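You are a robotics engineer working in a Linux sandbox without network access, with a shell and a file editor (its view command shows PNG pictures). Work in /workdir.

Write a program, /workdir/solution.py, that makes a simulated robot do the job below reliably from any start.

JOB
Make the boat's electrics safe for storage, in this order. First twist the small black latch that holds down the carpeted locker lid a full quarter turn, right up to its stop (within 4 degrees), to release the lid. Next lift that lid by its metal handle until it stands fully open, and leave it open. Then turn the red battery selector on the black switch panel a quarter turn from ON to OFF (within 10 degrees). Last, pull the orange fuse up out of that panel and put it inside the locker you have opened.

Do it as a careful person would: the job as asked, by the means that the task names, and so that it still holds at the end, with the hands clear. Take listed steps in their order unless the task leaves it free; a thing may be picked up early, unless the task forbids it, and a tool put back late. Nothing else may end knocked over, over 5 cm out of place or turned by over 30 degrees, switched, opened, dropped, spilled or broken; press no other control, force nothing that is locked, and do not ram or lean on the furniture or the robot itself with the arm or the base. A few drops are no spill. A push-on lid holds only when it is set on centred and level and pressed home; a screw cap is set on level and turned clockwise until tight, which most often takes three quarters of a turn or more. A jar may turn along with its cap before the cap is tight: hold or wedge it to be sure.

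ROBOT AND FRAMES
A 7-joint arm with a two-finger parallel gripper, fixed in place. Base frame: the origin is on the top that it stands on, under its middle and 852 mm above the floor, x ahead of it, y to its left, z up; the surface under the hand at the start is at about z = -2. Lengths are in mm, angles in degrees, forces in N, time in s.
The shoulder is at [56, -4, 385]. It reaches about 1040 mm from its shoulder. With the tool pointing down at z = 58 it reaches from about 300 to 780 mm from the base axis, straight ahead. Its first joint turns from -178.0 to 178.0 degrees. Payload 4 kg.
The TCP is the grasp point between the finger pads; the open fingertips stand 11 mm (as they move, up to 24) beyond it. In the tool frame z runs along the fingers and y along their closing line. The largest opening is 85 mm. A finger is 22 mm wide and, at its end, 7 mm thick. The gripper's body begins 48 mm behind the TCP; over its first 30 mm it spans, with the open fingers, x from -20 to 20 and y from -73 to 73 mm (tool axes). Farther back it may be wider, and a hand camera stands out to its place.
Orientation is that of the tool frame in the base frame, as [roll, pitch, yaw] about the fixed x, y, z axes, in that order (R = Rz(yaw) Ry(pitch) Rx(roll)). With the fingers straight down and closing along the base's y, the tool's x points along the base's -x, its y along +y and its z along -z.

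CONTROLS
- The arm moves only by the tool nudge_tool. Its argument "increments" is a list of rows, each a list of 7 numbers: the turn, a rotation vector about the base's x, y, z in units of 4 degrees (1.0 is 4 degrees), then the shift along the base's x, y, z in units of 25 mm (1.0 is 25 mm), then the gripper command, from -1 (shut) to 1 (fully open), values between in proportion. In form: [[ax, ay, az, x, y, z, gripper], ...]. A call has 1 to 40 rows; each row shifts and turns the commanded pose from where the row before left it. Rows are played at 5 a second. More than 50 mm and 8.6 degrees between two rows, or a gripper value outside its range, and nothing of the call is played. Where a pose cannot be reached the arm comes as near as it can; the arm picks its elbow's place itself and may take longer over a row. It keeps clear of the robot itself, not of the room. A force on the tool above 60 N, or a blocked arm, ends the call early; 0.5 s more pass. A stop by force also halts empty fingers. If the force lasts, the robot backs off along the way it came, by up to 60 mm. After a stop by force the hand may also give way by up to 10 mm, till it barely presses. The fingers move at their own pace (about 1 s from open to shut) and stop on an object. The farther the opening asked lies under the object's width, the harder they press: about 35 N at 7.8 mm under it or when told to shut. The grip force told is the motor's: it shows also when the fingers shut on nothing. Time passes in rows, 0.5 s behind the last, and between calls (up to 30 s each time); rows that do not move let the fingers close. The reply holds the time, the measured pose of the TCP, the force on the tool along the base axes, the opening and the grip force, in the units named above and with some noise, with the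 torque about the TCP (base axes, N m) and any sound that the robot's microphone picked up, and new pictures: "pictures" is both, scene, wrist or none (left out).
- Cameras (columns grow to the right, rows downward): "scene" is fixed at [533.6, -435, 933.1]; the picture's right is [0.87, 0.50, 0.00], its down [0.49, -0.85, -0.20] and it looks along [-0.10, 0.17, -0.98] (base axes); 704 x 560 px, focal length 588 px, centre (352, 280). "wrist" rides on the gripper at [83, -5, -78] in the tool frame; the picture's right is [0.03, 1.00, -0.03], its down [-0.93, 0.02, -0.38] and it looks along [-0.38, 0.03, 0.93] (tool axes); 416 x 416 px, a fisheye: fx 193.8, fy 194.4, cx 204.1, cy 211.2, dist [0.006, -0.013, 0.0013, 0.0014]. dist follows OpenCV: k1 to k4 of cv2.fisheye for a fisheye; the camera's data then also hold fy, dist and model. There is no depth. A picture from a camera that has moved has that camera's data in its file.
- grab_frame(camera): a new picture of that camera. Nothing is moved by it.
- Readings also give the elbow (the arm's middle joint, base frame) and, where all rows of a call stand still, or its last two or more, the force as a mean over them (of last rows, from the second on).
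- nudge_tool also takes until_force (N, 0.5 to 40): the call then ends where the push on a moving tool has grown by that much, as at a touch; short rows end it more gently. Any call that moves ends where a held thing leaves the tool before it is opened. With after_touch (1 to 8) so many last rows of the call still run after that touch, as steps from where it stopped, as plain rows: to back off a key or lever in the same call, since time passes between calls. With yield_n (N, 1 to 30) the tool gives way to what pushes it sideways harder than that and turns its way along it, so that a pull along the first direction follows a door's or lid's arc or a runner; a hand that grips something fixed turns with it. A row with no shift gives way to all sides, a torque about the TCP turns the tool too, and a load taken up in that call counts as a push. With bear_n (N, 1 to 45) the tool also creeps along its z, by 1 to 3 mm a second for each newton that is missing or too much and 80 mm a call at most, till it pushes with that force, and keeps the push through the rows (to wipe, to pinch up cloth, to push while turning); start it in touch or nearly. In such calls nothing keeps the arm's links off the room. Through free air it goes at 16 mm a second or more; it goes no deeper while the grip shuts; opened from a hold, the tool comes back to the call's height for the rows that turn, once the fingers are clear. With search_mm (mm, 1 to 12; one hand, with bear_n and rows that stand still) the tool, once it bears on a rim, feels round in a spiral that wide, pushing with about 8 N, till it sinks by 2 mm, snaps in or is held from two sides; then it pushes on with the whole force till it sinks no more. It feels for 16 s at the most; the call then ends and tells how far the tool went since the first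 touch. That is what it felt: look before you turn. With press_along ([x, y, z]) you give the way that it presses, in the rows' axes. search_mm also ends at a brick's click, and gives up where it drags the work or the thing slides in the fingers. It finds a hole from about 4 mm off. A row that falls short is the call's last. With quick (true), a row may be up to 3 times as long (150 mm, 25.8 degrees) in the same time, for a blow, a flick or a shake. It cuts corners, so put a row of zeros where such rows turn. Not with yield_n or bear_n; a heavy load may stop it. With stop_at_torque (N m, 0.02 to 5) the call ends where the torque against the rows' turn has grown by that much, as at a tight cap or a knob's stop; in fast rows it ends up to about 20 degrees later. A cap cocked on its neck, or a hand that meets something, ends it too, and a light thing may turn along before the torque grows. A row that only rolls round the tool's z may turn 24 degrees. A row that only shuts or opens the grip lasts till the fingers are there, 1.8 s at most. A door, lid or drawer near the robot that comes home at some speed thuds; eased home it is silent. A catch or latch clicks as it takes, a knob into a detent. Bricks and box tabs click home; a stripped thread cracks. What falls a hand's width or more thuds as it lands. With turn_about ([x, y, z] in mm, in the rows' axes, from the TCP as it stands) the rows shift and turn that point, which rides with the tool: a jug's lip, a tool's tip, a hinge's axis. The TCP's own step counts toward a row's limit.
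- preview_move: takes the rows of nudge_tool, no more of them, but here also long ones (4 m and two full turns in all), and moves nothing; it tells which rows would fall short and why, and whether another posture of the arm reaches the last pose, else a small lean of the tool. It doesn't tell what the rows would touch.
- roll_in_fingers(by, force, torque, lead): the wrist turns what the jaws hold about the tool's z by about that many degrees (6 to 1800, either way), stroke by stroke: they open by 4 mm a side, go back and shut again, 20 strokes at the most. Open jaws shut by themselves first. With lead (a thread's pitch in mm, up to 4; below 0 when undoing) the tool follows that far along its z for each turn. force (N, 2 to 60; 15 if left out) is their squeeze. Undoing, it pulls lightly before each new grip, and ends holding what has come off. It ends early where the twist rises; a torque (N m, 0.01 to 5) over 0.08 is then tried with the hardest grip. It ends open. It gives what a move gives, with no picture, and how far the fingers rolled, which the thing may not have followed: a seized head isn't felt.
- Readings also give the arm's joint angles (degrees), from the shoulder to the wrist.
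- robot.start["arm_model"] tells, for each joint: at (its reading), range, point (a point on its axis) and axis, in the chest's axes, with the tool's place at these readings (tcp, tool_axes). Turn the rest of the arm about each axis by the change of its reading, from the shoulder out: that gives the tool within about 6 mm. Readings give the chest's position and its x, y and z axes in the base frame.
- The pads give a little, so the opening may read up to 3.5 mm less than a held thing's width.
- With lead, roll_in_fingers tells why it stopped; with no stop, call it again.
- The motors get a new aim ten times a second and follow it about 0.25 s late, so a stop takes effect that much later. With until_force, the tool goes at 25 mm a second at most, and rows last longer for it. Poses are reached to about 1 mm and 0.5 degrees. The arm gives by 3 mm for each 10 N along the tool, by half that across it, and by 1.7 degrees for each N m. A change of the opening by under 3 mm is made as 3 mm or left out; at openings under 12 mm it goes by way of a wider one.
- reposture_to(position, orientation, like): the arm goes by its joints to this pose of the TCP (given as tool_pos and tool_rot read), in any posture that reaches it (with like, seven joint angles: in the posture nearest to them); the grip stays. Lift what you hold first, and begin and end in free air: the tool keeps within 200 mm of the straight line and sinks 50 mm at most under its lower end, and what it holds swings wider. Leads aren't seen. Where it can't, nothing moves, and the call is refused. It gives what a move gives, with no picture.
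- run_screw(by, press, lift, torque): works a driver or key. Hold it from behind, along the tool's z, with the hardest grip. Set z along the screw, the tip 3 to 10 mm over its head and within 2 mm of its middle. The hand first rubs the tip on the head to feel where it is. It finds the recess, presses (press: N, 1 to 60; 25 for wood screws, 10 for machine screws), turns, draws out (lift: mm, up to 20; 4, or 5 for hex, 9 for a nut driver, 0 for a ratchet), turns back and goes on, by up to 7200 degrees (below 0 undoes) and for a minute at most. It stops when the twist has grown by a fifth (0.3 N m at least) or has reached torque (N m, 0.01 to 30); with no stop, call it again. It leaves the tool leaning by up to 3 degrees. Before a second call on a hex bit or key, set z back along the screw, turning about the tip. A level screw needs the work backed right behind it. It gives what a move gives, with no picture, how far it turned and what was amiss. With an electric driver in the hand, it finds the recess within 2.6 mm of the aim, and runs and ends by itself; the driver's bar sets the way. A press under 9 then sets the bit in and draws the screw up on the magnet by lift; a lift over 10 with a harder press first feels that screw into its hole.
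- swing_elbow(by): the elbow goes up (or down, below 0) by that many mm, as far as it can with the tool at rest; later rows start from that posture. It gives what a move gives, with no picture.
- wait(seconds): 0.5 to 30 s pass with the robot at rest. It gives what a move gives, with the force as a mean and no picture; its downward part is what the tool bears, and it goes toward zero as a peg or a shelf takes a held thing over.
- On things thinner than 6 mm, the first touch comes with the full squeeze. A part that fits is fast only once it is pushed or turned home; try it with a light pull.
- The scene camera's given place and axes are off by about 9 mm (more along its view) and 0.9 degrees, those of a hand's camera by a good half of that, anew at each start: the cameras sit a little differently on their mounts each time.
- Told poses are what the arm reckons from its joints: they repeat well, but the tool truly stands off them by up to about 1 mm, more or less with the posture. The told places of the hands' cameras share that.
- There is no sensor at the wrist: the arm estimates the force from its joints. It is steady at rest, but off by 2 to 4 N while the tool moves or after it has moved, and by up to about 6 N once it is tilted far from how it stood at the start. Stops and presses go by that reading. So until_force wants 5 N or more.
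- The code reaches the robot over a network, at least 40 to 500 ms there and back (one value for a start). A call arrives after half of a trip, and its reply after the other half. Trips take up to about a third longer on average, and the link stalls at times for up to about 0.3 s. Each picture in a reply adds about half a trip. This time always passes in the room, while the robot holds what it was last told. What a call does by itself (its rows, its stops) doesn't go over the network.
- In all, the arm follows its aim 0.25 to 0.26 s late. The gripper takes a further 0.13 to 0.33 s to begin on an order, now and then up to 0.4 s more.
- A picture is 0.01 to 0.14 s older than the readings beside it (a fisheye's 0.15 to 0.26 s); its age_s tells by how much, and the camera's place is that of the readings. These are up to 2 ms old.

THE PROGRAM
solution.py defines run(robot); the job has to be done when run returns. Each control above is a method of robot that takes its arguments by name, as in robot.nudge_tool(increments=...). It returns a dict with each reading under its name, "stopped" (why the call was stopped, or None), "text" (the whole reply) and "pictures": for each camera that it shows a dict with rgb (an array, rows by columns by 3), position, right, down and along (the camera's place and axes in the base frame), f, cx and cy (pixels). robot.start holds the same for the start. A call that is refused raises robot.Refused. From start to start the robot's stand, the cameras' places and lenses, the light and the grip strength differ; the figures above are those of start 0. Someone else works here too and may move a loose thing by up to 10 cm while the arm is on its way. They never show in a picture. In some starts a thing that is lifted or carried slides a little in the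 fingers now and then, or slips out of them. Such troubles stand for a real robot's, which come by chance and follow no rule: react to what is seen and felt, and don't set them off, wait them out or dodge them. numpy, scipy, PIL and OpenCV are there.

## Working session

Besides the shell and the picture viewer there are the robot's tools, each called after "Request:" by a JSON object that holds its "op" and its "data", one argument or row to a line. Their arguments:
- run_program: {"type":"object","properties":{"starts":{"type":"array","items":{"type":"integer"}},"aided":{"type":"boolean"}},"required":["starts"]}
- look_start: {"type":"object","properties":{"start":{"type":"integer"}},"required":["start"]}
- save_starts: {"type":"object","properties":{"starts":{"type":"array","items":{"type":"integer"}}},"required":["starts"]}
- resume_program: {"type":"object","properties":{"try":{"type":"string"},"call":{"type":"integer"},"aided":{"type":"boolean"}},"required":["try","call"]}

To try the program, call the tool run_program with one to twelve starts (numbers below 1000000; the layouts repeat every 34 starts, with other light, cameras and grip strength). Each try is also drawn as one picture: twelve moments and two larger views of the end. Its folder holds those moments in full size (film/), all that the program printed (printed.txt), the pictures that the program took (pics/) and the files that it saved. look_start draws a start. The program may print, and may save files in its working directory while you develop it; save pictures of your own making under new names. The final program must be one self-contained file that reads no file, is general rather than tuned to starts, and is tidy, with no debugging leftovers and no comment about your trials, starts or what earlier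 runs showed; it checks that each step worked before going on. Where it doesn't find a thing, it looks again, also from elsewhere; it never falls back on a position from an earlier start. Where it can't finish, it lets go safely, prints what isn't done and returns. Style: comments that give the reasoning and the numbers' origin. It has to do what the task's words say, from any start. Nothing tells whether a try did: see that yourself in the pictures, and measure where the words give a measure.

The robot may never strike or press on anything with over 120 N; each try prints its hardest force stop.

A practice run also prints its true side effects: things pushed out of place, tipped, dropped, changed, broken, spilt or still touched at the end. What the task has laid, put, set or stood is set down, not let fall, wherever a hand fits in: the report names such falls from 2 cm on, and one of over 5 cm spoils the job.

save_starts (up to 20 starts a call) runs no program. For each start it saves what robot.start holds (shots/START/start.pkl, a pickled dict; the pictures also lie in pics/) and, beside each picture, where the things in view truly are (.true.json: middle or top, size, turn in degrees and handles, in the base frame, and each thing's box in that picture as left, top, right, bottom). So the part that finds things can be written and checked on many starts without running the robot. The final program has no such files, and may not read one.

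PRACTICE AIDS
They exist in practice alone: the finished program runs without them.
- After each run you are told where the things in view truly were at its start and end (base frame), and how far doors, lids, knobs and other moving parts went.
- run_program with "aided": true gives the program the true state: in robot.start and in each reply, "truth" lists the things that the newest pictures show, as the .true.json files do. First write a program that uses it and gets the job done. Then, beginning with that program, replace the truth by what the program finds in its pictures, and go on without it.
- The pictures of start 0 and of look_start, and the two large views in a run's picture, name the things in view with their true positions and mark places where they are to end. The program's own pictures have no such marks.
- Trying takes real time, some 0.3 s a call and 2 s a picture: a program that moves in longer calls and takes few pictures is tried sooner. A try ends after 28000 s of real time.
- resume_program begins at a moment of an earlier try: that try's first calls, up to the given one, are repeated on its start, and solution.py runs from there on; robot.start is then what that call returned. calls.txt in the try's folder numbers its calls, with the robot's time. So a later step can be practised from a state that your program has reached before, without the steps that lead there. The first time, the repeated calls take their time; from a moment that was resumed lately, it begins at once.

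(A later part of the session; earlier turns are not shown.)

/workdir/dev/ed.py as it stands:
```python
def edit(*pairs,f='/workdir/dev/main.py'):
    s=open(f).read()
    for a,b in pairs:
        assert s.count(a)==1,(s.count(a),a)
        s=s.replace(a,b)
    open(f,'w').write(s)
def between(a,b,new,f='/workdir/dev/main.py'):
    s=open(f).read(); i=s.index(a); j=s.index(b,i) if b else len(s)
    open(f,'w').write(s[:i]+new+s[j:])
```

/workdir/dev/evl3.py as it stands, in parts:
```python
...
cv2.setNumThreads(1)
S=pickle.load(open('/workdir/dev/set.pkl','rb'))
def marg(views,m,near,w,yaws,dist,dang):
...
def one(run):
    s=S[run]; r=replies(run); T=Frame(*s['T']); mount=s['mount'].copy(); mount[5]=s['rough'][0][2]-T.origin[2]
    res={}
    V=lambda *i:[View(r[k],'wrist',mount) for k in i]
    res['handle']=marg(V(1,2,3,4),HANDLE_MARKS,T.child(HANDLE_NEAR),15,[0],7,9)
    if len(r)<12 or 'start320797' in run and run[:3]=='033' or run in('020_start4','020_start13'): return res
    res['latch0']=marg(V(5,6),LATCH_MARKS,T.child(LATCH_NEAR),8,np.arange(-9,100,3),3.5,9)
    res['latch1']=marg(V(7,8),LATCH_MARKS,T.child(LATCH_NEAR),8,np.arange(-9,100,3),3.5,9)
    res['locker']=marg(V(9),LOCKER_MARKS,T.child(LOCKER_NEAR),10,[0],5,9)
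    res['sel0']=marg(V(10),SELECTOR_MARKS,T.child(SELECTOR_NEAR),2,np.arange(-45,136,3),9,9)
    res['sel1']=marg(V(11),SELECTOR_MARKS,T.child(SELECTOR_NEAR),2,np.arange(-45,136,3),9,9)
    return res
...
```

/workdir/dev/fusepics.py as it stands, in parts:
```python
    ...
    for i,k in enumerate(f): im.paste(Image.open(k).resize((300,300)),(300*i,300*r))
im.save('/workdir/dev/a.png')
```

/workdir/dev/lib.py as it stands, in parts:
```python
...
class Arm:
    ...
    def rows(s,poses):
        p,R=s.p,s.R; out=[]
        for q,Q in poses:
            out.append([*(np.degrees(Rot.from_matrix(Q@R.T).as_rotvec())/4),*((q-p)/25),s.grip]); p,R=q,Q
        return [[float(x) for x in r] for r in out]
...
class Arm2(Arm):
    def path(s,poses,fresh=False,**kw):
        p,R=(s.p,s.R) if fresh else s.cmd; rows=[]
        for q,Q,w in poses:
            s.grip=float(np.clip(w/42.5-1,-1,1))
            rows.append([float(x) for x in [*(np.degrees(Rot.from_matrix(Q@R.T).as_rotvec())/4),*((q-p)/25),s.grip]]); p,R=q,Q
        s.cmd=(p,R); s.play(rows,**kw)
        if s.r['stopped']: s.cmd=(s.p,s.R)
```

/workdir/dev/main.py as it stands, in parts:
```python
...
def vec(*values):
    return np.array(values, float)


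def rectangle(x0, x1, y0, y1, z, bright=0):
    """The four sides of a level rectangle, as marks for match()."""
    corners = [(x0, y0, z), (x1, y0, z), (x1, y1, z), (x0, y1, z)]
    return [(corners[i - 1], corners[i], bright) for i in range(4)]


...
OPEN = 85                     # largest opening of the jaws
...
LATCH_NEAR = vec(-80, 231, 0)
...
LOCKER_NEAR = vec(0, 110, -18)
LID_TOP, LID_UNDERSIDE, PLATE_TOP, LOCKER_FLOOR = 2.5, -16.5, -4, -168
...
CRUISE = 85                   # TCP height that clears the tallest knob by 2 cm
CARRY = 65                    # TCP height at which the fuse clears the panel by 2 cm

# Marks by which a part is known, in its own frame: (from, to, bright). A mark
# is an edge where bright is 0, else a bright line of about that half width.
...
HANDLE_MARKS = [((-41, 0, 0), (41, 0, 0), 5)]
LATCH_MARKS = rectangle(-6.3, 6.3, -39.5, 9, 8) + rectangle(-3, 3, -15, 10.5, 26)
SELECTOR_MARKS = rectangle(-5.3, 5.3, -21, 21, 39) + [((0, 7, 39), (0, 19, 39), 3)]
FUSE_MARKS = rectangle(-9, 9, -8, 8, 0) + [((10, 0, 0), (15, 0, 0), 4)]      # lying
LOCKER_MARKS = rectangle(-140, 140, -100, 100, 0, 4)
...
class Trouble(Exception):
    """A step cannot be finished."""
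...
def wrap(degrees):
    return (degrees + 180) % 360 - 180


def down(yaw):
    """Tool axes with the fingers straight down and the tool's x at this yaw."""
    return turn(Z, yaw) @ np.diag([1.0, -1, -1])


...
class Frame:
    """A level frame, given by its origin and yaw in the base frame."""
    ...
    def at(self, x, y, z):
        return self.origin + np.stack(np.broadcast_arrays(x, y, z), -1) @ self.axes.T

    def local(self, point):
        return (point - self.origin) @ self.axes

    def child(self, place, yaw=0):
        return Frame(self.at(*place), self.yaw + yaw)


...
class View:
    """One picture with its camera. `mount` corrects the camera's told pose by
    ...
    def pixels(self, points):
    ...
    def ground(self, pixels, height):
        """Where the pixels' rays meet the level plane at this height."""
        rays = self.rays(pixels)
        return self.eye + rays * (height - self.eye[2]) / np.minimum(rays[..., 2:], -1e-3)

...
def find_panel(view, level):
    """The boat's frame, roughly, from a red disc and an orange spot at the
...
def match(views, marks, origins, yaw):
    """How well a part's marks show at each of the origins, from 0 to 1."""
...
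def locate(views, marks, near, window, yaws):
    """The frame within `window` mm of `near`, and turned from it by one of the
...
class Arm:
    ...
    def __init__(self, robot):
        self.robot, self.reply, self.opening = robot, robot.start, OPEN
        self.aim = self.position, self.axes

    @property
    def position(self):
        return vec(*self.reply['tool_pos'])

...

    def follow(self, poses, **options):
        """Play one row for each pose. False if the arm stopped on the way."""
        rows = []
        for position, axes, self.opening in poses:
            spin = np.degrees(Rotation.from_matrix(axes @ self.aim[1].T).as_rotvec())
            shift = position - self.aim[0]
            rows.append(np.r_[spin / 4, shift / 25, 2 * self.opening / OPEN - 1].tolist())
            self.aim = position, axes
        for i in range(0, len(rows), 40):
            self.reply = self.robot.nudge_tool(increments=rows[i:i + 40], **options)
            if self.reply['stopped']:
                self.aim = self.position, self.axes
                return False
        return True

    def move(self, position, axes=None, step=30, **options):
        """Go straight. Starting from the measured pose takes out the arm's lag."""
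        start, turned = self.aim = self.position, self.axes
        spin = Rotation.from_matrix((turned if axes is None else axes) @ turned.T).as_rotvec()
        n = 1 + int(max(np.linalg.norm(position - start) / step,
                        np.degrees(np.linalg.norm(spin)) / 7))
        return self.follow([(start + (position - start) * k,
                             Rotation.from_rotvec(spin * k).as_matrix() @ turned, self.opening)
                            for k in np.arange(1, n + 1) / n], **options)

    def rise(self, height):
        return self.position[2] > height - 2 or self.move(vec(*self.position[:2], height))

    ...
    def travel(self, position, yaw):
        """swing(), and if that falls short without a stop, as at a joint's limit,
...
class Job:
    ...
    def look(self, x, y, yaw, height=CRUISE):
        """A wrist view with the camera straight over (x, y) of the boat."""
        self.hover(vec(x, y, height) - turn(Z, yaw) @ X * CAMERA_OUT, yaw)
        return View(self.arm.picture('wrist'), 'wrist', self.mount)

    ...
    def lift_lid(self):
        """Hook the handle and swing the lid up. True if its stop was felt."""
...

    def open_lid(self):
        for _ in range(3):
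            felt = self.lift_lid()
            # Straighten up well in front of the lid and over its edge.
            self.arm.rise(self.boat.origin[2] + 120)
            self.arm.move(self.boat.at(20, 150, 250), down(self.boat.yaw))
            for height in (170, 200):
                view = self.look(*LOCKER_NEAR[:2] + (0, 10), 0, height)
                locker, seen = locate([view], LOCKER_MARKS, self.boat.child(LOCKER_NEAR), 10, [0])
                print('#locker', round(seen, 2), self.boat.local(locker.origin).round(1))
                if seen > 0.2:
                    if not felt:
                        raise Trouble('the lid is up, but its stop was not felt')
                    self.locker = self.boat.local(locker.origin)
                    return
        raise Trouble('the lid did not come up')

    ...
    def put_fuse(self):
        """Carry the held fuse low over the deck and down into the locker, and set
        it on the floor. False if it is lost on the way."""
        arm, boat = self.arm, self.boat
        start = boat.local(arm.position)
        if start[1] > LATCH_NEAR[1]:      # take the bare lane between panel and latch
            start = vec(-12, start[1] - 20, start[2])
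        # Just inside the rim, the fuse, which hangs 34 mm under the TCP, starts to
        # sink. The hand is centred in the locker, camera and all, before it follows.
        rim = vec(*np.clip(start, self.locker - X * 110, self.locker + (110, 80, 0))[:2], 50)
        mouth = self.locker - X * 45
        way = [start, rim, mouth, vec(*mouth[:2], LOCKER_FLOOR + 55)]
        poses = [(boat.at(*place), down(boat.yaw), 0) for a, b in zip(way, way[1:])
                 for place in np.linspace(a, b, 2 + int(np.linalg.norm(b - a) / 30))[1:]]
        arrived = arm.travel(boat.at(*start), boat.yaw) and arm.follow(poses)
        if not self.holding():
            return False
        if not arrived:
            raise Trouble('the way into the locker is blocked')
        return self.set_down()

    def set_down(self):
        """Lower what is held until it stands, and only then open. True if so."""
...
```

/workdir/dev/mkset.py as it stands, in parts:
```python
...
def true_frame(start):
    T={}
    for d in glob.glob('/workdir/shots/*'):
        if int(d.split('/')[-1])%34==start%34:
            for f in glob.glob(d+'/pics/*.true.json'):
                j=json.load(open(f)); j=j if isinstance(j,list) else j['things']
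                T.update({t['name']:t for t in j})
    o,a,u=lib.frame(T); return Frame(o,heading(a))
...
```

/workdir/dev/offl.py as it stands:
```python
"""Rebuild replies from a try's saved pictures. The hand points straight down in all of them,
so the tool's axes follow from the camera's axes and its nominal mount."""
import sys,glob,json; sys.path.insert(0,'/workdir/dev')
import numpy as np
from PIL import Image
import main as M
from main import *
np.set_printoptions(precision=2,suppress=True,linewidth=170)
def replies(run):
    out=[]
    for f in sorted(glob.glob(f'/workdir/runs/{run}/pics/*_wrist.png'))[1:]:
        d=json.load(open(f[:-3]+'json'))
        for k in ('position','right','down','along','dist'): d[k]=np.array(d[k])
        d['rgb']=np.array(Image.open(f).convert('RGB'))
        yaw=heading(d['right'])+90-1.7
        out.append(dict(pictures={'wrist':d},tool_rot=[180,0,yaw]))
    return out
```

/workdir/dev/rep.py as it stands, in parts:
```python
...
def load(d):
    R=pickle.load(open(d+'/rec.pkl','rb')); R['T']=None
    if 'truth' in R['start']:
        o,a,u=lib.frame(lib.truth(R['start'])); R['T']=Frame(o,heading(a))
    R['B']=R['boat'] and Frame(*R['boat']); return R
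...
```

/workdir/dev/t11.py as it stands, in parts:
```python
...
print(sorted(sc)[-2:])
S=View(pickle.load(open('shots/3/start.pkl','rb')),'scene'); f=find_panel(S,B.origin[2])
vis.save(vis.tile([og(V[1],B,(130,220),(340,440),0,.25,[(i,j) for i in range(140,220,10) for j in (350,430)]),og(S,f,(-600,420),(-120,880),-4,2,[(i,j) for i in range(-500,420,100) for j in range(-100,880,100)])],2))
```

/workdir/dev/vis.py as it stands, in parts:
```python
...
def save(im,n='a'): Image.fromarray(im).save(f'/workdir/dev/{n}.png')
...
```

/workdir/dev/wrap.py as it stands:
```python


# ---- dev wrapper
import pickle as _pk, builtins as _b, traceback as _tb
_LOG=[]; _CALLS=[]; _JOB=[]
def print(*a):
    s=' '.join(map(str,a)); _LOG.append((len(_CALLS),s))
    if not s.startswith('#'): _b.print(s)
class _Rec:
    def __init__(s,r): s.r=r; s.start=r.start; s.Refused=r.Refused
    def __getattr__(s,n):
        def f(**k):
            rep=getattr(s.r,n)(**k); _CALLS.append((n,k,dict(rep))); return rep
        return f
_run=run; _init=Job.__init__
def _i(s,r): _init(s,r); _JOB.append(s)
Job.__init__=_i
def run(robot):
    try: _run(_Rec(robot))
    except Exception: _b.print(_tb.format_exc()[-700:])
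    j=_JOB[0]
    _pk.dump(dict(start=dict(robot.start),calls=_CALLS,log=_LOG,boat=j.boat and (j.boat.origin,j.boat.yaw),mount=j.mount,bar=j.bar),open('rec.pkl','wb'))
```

```bash
cd /workdir; cat > dev/evl4.py <<'E'
import sys; sys.path.insert(0,'/workdir/dev')
from offl import *
import pickle
S=pickle.load(open('/workdir/dev/set.pkl','rb'))
ims=[]
for run,idx in (('033_start187924',(5,6)),('032_start912795',(5,6)),('032_start227142',(7,8)),('031_start500045',(7,8)),('024_start29',(7,8))):
    s=S[run]; r=replies(run); T=Frame(*s['T']); mount=s['mount'].copy(); mount[5]=s['rough'][0][2]-T.origin[2]
    views=[View(r[k],'wrist',mount) for k in idx]; near=T.child(LATCH_NEAR); yaws=np.arange(-9,100,3)
    g=np.arange(-8,9.); o=near.at(*np.meshgrid(g,g),0).reshape(-1,3)
    sc=np.array([match(views,LATCH_MARKS,o,near.yaw+y) for y in yaws])
    for _ in range(3):
        i,j=np.unravel_index(sc.argmax(),sc.shape); print(run,near.local(o[j])[:2],yaws[i],round(sc.max(),2))
        far=(np.linalg.norm(o-o[j],axis=1)>3.5)[None]|(np.abs(yaws-yaws[i])>9)[:,None]; sc[~far]=0
    L,_=locate(views,LATCH_MARKS,near,8,yaws)
    x,y=np.meshgrid(np.arange(-22,22,.15),np.arange(-50,22,.15)); col=[]
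    for v in views:
        im=cv2.remap(v.lens['rgb'],np.float32(v.pixels(L.at(x,y,8))),None,cv2.INTER_CUBIC)
        for a,b,_ in LATCH_MARKS:
            for p in np.linspace(a,b,6):
                q=L.local(v.ground(v.pixels(L.at(*p)),L.origin[2]+8)); cv2.circle(im,(int((q[0]+22)/.15),int((q[1]+50)/.15)),1,(255,0,0),-1)
        col.append(im)
    ims.append(np.vstack(col))
Image.fromarray(np.hstack(ims)).save('/workdir/dev/a.png')
E
python dev/evl4.py
```

```text
033_start187924 [-2.  1.] 0 0.55
033_start187924 [ 1. -1.] 0 0.53
033_start187924 [8. 1.] 3 0.5
032_start912795 [0. 0.] 0 0.53
032_start912795 [-2.  3.] 0 0.5
032_start912795 [5. 0.] -3 0.47
032_start227142 [-1.  1.] 90 0.61
032_start227142 [-1.  5.] 90 0.6
032_start227142 [3. 5.] 90 0.55
031_start500045 [-1.  1.] 90 0.6
031_start500045 [-1.  5.] 90 0.59
031_start500045 [-5.  5.] 90 0.56
024_start29 [-1.  1.] 90 0.62
024_start29 [-1.  5.] 90 0.6
024_start29 [-5.  5.] 90 0.54
```

View /workdir/dev/a.png

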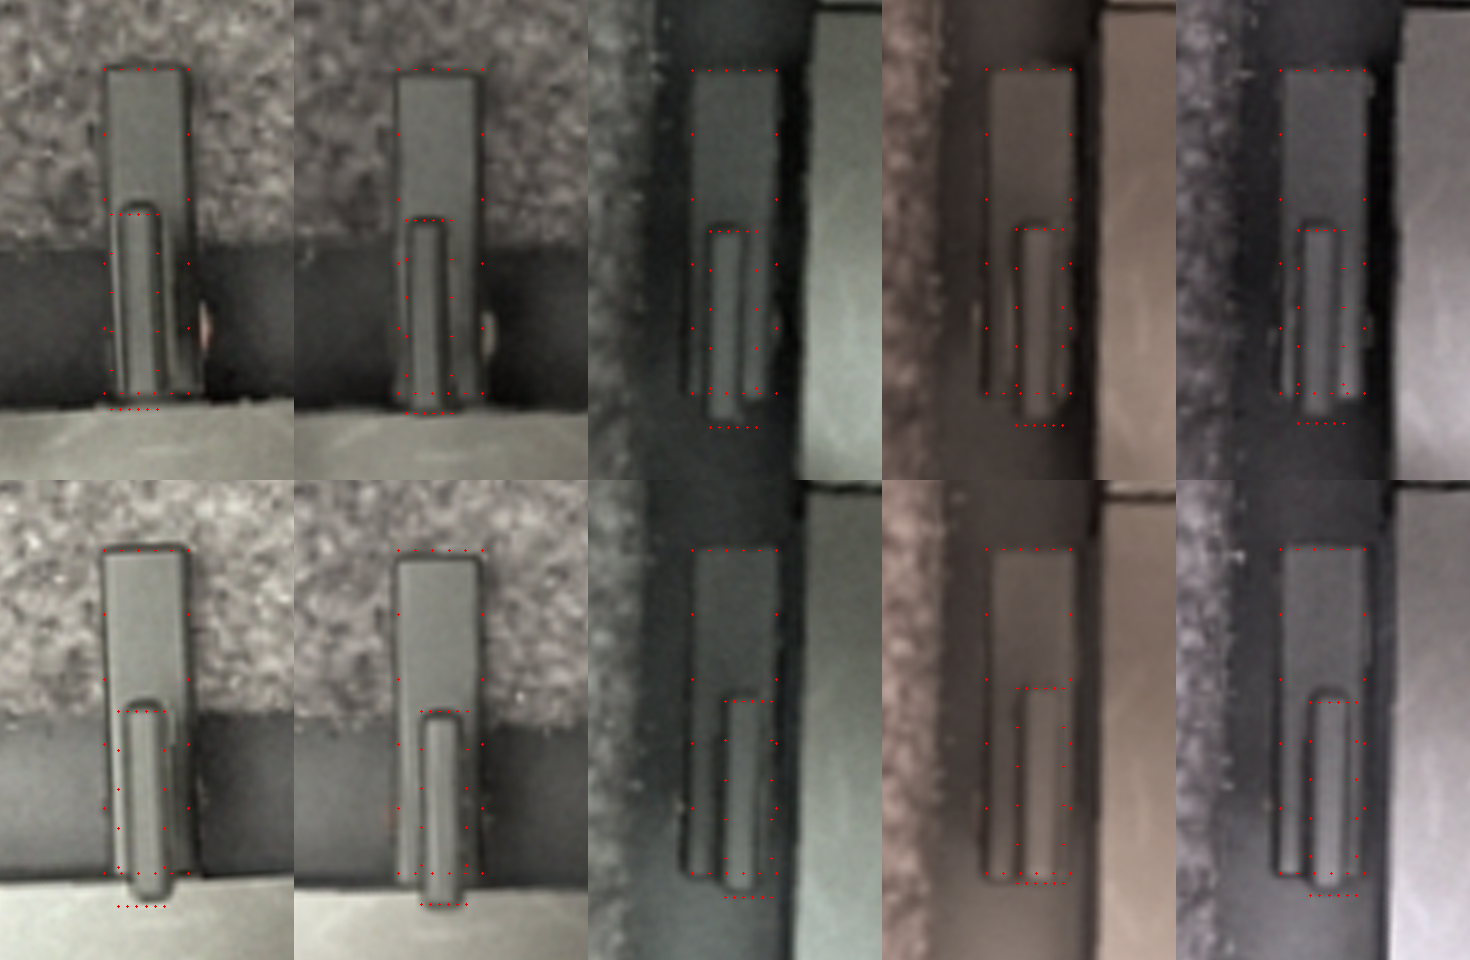

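```bash
cd /workdir; cat > dev/evl5.py <<'E'
import sys; sys.path.insert(0,'/workdir/dev')
from offl import *
import pickle
from multiprocessing import Pool
cv2.setNumThreads(1)
S=pickle.load(open('/workdir/dev/set.pkl','rb'))
def marg(views,m,near,w,yaws):
    g=np.arange(-w,w+1.); o=near.at(*np.meshgrid(g,g),0).reshape(-1,3); yaws=np.array(yaws)
    sc=np.array([match(views,m,o,near.yaw+y) for y in yaws]); i,j=np.unravel_index(sc.argmax(),sc.shape)
    L,s=locate(views,m,Frame(o[j],near.yaw+yaws[i]),1,np.array([-3,0,3]))
    far=(np.abs(L.local(o)[:,0])>3)[None]|(np.abs(yaws-yaws[i])>9)[:,None]
    return [*near.local(L.origin)[:2],L.yaw-near.yaw,s,sc.max()-sc[far].max()]
fin=[((0,-13,26),(0,8,26),3)]; tg=[((0,-37,8),(0,-20,8),6)]
VV={'old':LATCH_MARKS,'fin':LATCH_MARKS+fin,'fin+tongue':LATCH_MARKS+fin+tg}
def one(run):
    s=S[run]; r=replies(run); T=Frame(*s['T']); mount=s['mount'].copy(); mount[5]=s['rough'][0][2]-T.origin[2]
    res={}
    V=lambda *i:[View(r[k],'wrist',mount) for k in i]
    if len(r)<12 or 'start320797' in run and run[:3]=='033' or run in('020_start4','020_start13'): return res
    a,b=V(5,6),V(7,8)
    for k,m in VV.items():
        res[k+'0']=marg(a,m,T.child(LATCH_NEAR),8,np.arange(-9,100,3)); res[k+'1']=marg(b,m,T.child(LATCH_NEAR),8,np.arange(-9,100,3))
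    return res
with Pool(2) as p: A=p.map(one,list(S))
for k in A[-1]:
    a=np.array([x[k] for x in A if k in x])
    print(k,len(a),'mean',a.mean(0),'std',a.std(0),'\n   min',a.min(0),'max',a.max(0),np.sort(a[:,4])[:5])
E
time OMP_NUM_THREADS=1 python dev/evl5.py
```

```text
old0 64 mean [-0.89  0.47  0.79  0.59  0.09] std [0.74 0.71 0.67 0.02 0.03] 
   min [-2.25 -2.   -0.75  0.53  0.05] max [1.   2.25 2.25 0.63 0.14] [0.05 0.05 0.06 0.06 0.06]
old1 64 mean [-0.59  0.77 89.51  0.67  0.08] std [0.55 0.59 0.55 0.03 0.03] 
   min [-2.   -0.75 88.5   0.6   0.01] max [ 1.    1.75 90.75  0.72  0.15] [0.01 0.01 0.01 0.02 0.03]
fin0 64 mean [-0.75  0.4   0.69  0.57  0.19] std [0.81 0.69 0.6  0.02 0.03] 
   min [-2.   -2.   -0.75  0.5   0.12] max [1.   2.25 2.25 0.62 0.24] [0.12 0.13 0.14 0.14 0.14]
fin1 64 mean [-0.66  0.63 89.62  0.66  0.2 ] std [0.56 0.63 0.59 0.03 0.04] 
   min [-2.   -0.75 88.5   0.58  0.11] max [ 1.    1.75 90.75  0.72  0.3 ] [0.11 0.12 0.13 0.14 0.14]
fin+tongue0 64 mean [-0.95  0.43  0.41  0.57  0.23] std [0.63 0.65 0.69 0.02 0.02] 
   min [-2.   -2.   -1.5   0.51  0.19] max [0.5  2.25 1.5  0.61 0.3 ] [0.19 0.2  0.2  0.2  0.2 ]
fin+tongue1 64 mean [-0.59  0.68 89.53  0.64  0.21] std [0.53 0.61 0.54 0.03 0.04] 
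   min [-2.   -0.75 88.5   0.56  0.11] max [ 1.    1.75 90.75  0.7   0.3 ] [0.11 0.13 0.13 0.15 0.16]
real	1m38.608s
user	3m4.229s
sys	0m1.006s
```

```bash
cd /workdir; python - <<'E'
import sys; sys.path.insert(0,'dev')
from ed import *
edit(("LATCH_MARKS = rectangle(-6.3, 6.3, -39.5, 9, 8) + rectangle(-3, 3, -15, 10.5, 26)\n",
"""# The tops of the latch's tongue and fin are lighter than their bevels.
LATCH_MARKS = (rectangle(-6.3, 6.3, -39.5, 9, 8) + [((0, -37, 8), (0, -20, 8), 6)]
               + rectangle(-3, 3, -15, 10.5, 26) + [((0, -13, 26), (0, 8, 26), 3)])
"""),
("""CARRY = 65                    # TCP height at which the fuse clears the panel by 2 cm
""","""CARRY = 65                    # TCP height at which the fuse clears the panel by 2 cm
OVER_LID = 250                # TCP height that clears the edge of the raised lid
"""),
('''    def follow(self, poses, **options):
        """Play one row for each pose. False if the arm stopped on the way."""
''','''    def follow(self, poses, step=45, **options):
        """Go straight from pose to pose, in rows of at most `step` mm and 7 degrees
        (the robot takes up to 50 and 8.6). False if the arm stopped on the way."""
'''),
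("""            rows.append(np.r_[spin / 4, shift / 25, 2 * self.opening / OPEN - 1].tolist())
""","""            n = 1 + int(max(np.linalg.norm(shift) / step, np.linalg.norm(spin) / 7))
            rows += n * [np.r_[spin / n / 4, shift / n / 25, 2 * self.opening / OPEN - 1].tolist()]
"""),
("""        way = [start, rim, mouth, vec(*mouth[:2], LOCKER_FLOOR + 55)]
        poses = [(boat.at(*place), down(boat.yaw), 0) for a, b in zip(way, way[1:])
                 for place in np.linspace(a, b, 2 + int(np.linalg.norm(b - a) / 30))[1:]]
        arrived = arm.travel(boat.at(*start), boat.yaw) and arm.follow(poses)
""","""        poses = [(boat.at(*place), down(boat.yaw), 0)
                 for place in (rim, mouth, (*mouth[:2], LOCKER_FLOOR + 55))]
        arrived = arm.travel(boat.at(*start), boat.yaw) and arm.follow(poses, step=30)
"""),
("""                self.set_down()
            self.arm.rise(self.boat.origin[2] + CRUISE)
""","""                self.set_down()
            self.arm.rise(self.boat.origin[2] + OVER_LID)
"""))
between("        start, turned = self.aim = self.position, self.axes\n","    def rise(","""        self.aim = self.position, self.axes
        pose = position, self.axes if axes is None else axes, self.opening
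        return self.follow([pose], step, **options)

""")
between("    def open_lid(self):","    # Fuse\n",'''    def see_locker(self):
        """The middle of the open locker's bright rim, or None."""
        for aside, height in ((0, 170), (-30, 200), (30, 140)):
            view = self.look(*LOCKER_NEAR[:2] + (aside, 10), 0, height)
            locker, seen = locate([view], LOCKER_MARKS, self.boat.child(LOCKER_NEAR), 15, [0])
            print('#locker', round(seen, 2), self.boat.local(locker.origin).round(1))
            if seen > 0.2:
                return self.boat.local(locker.origin)
        return None

    def open_lid(self):
        """The lift is tried again only if neither touch nor picture finds the lid up."""
        for _ in range(3):
            felt = self.lift_lid()
            # Straighten up well in front of the lid and over its edge.
            self.arm.rise(self.boat.origin[2] + 120)
            self.arm.move(self.boat.at(20, 150, OVER_LID), down(self.boat.yaw))
            self.locker = self.see_locker()
            if felt != (self.locker is not None):
                raise Trouble('the lid was not both felt and seen to stand fully open')
            if felt:
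                return
        raise Trouble('the lid did not come up')

''')
E
cat > dev/evl6.py <<'E'
import sys; sys.path.insert(0,'/workdir/dev')
from offl import *
from mkset import true_frame
import pickle
S=pickle.load(open('/workdir/dev/set.pkl','rb'))
shut=[];opn=[]
for run,s in S.items():
    r=replies(run); T=Frame(*s['T']); mount=s['mount'].copy(); mount[5]=s['rough'][0][2]-T.origin[2]
    shut+=[locate([View(r[k],'wrist',mount)],LOCKER_MARKS,T.child(LOCKER_NEAR),15,[0])[1] for k in (1,4)]
    if len(r)<12 or run in('020_start4','020_start13'): continue
    l,sc=locate([View(r[9],'wrist',mount)],LOCKER_MARKS,T.child(LOCKER_NEAR),15,[0]); opn.append([*T.local(l.origin)[:2],sc])
print('lid shut: max score',max(shut),' open:',np.min(opn,0),np.max(opn,0))
bad=0;n=0;none=0
for d in sorted(glob.glob('/workdir/shots/*')):
    st=pickle.load(open(d+'/start.pkl','rb')); T=true_frame(int(d.split('/')[-1])); got=[]
    for c in ('scene','wrist'):
        b=find_panel(View(st,c),0)
        if b:
            e=np.linalg.norm(T.local(b.at(95,387,0))[:2]-(95,387)); n+=1; got.append(c)
            if e>40 or abs(wrap(b.yaw-T.yaw))>6: bad+=1; print('false',d,c,e)
    none+=not got
print(n,bad,none)
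E
python dev/evl6.py; cat dev/main.py dev/wrap.py > solution.py
```

```text
lid shut: max score 0.0707400721490491  open: [ -2.25 108.75   0.35] [  0.75 111.5    0.69]
83 0 0
```

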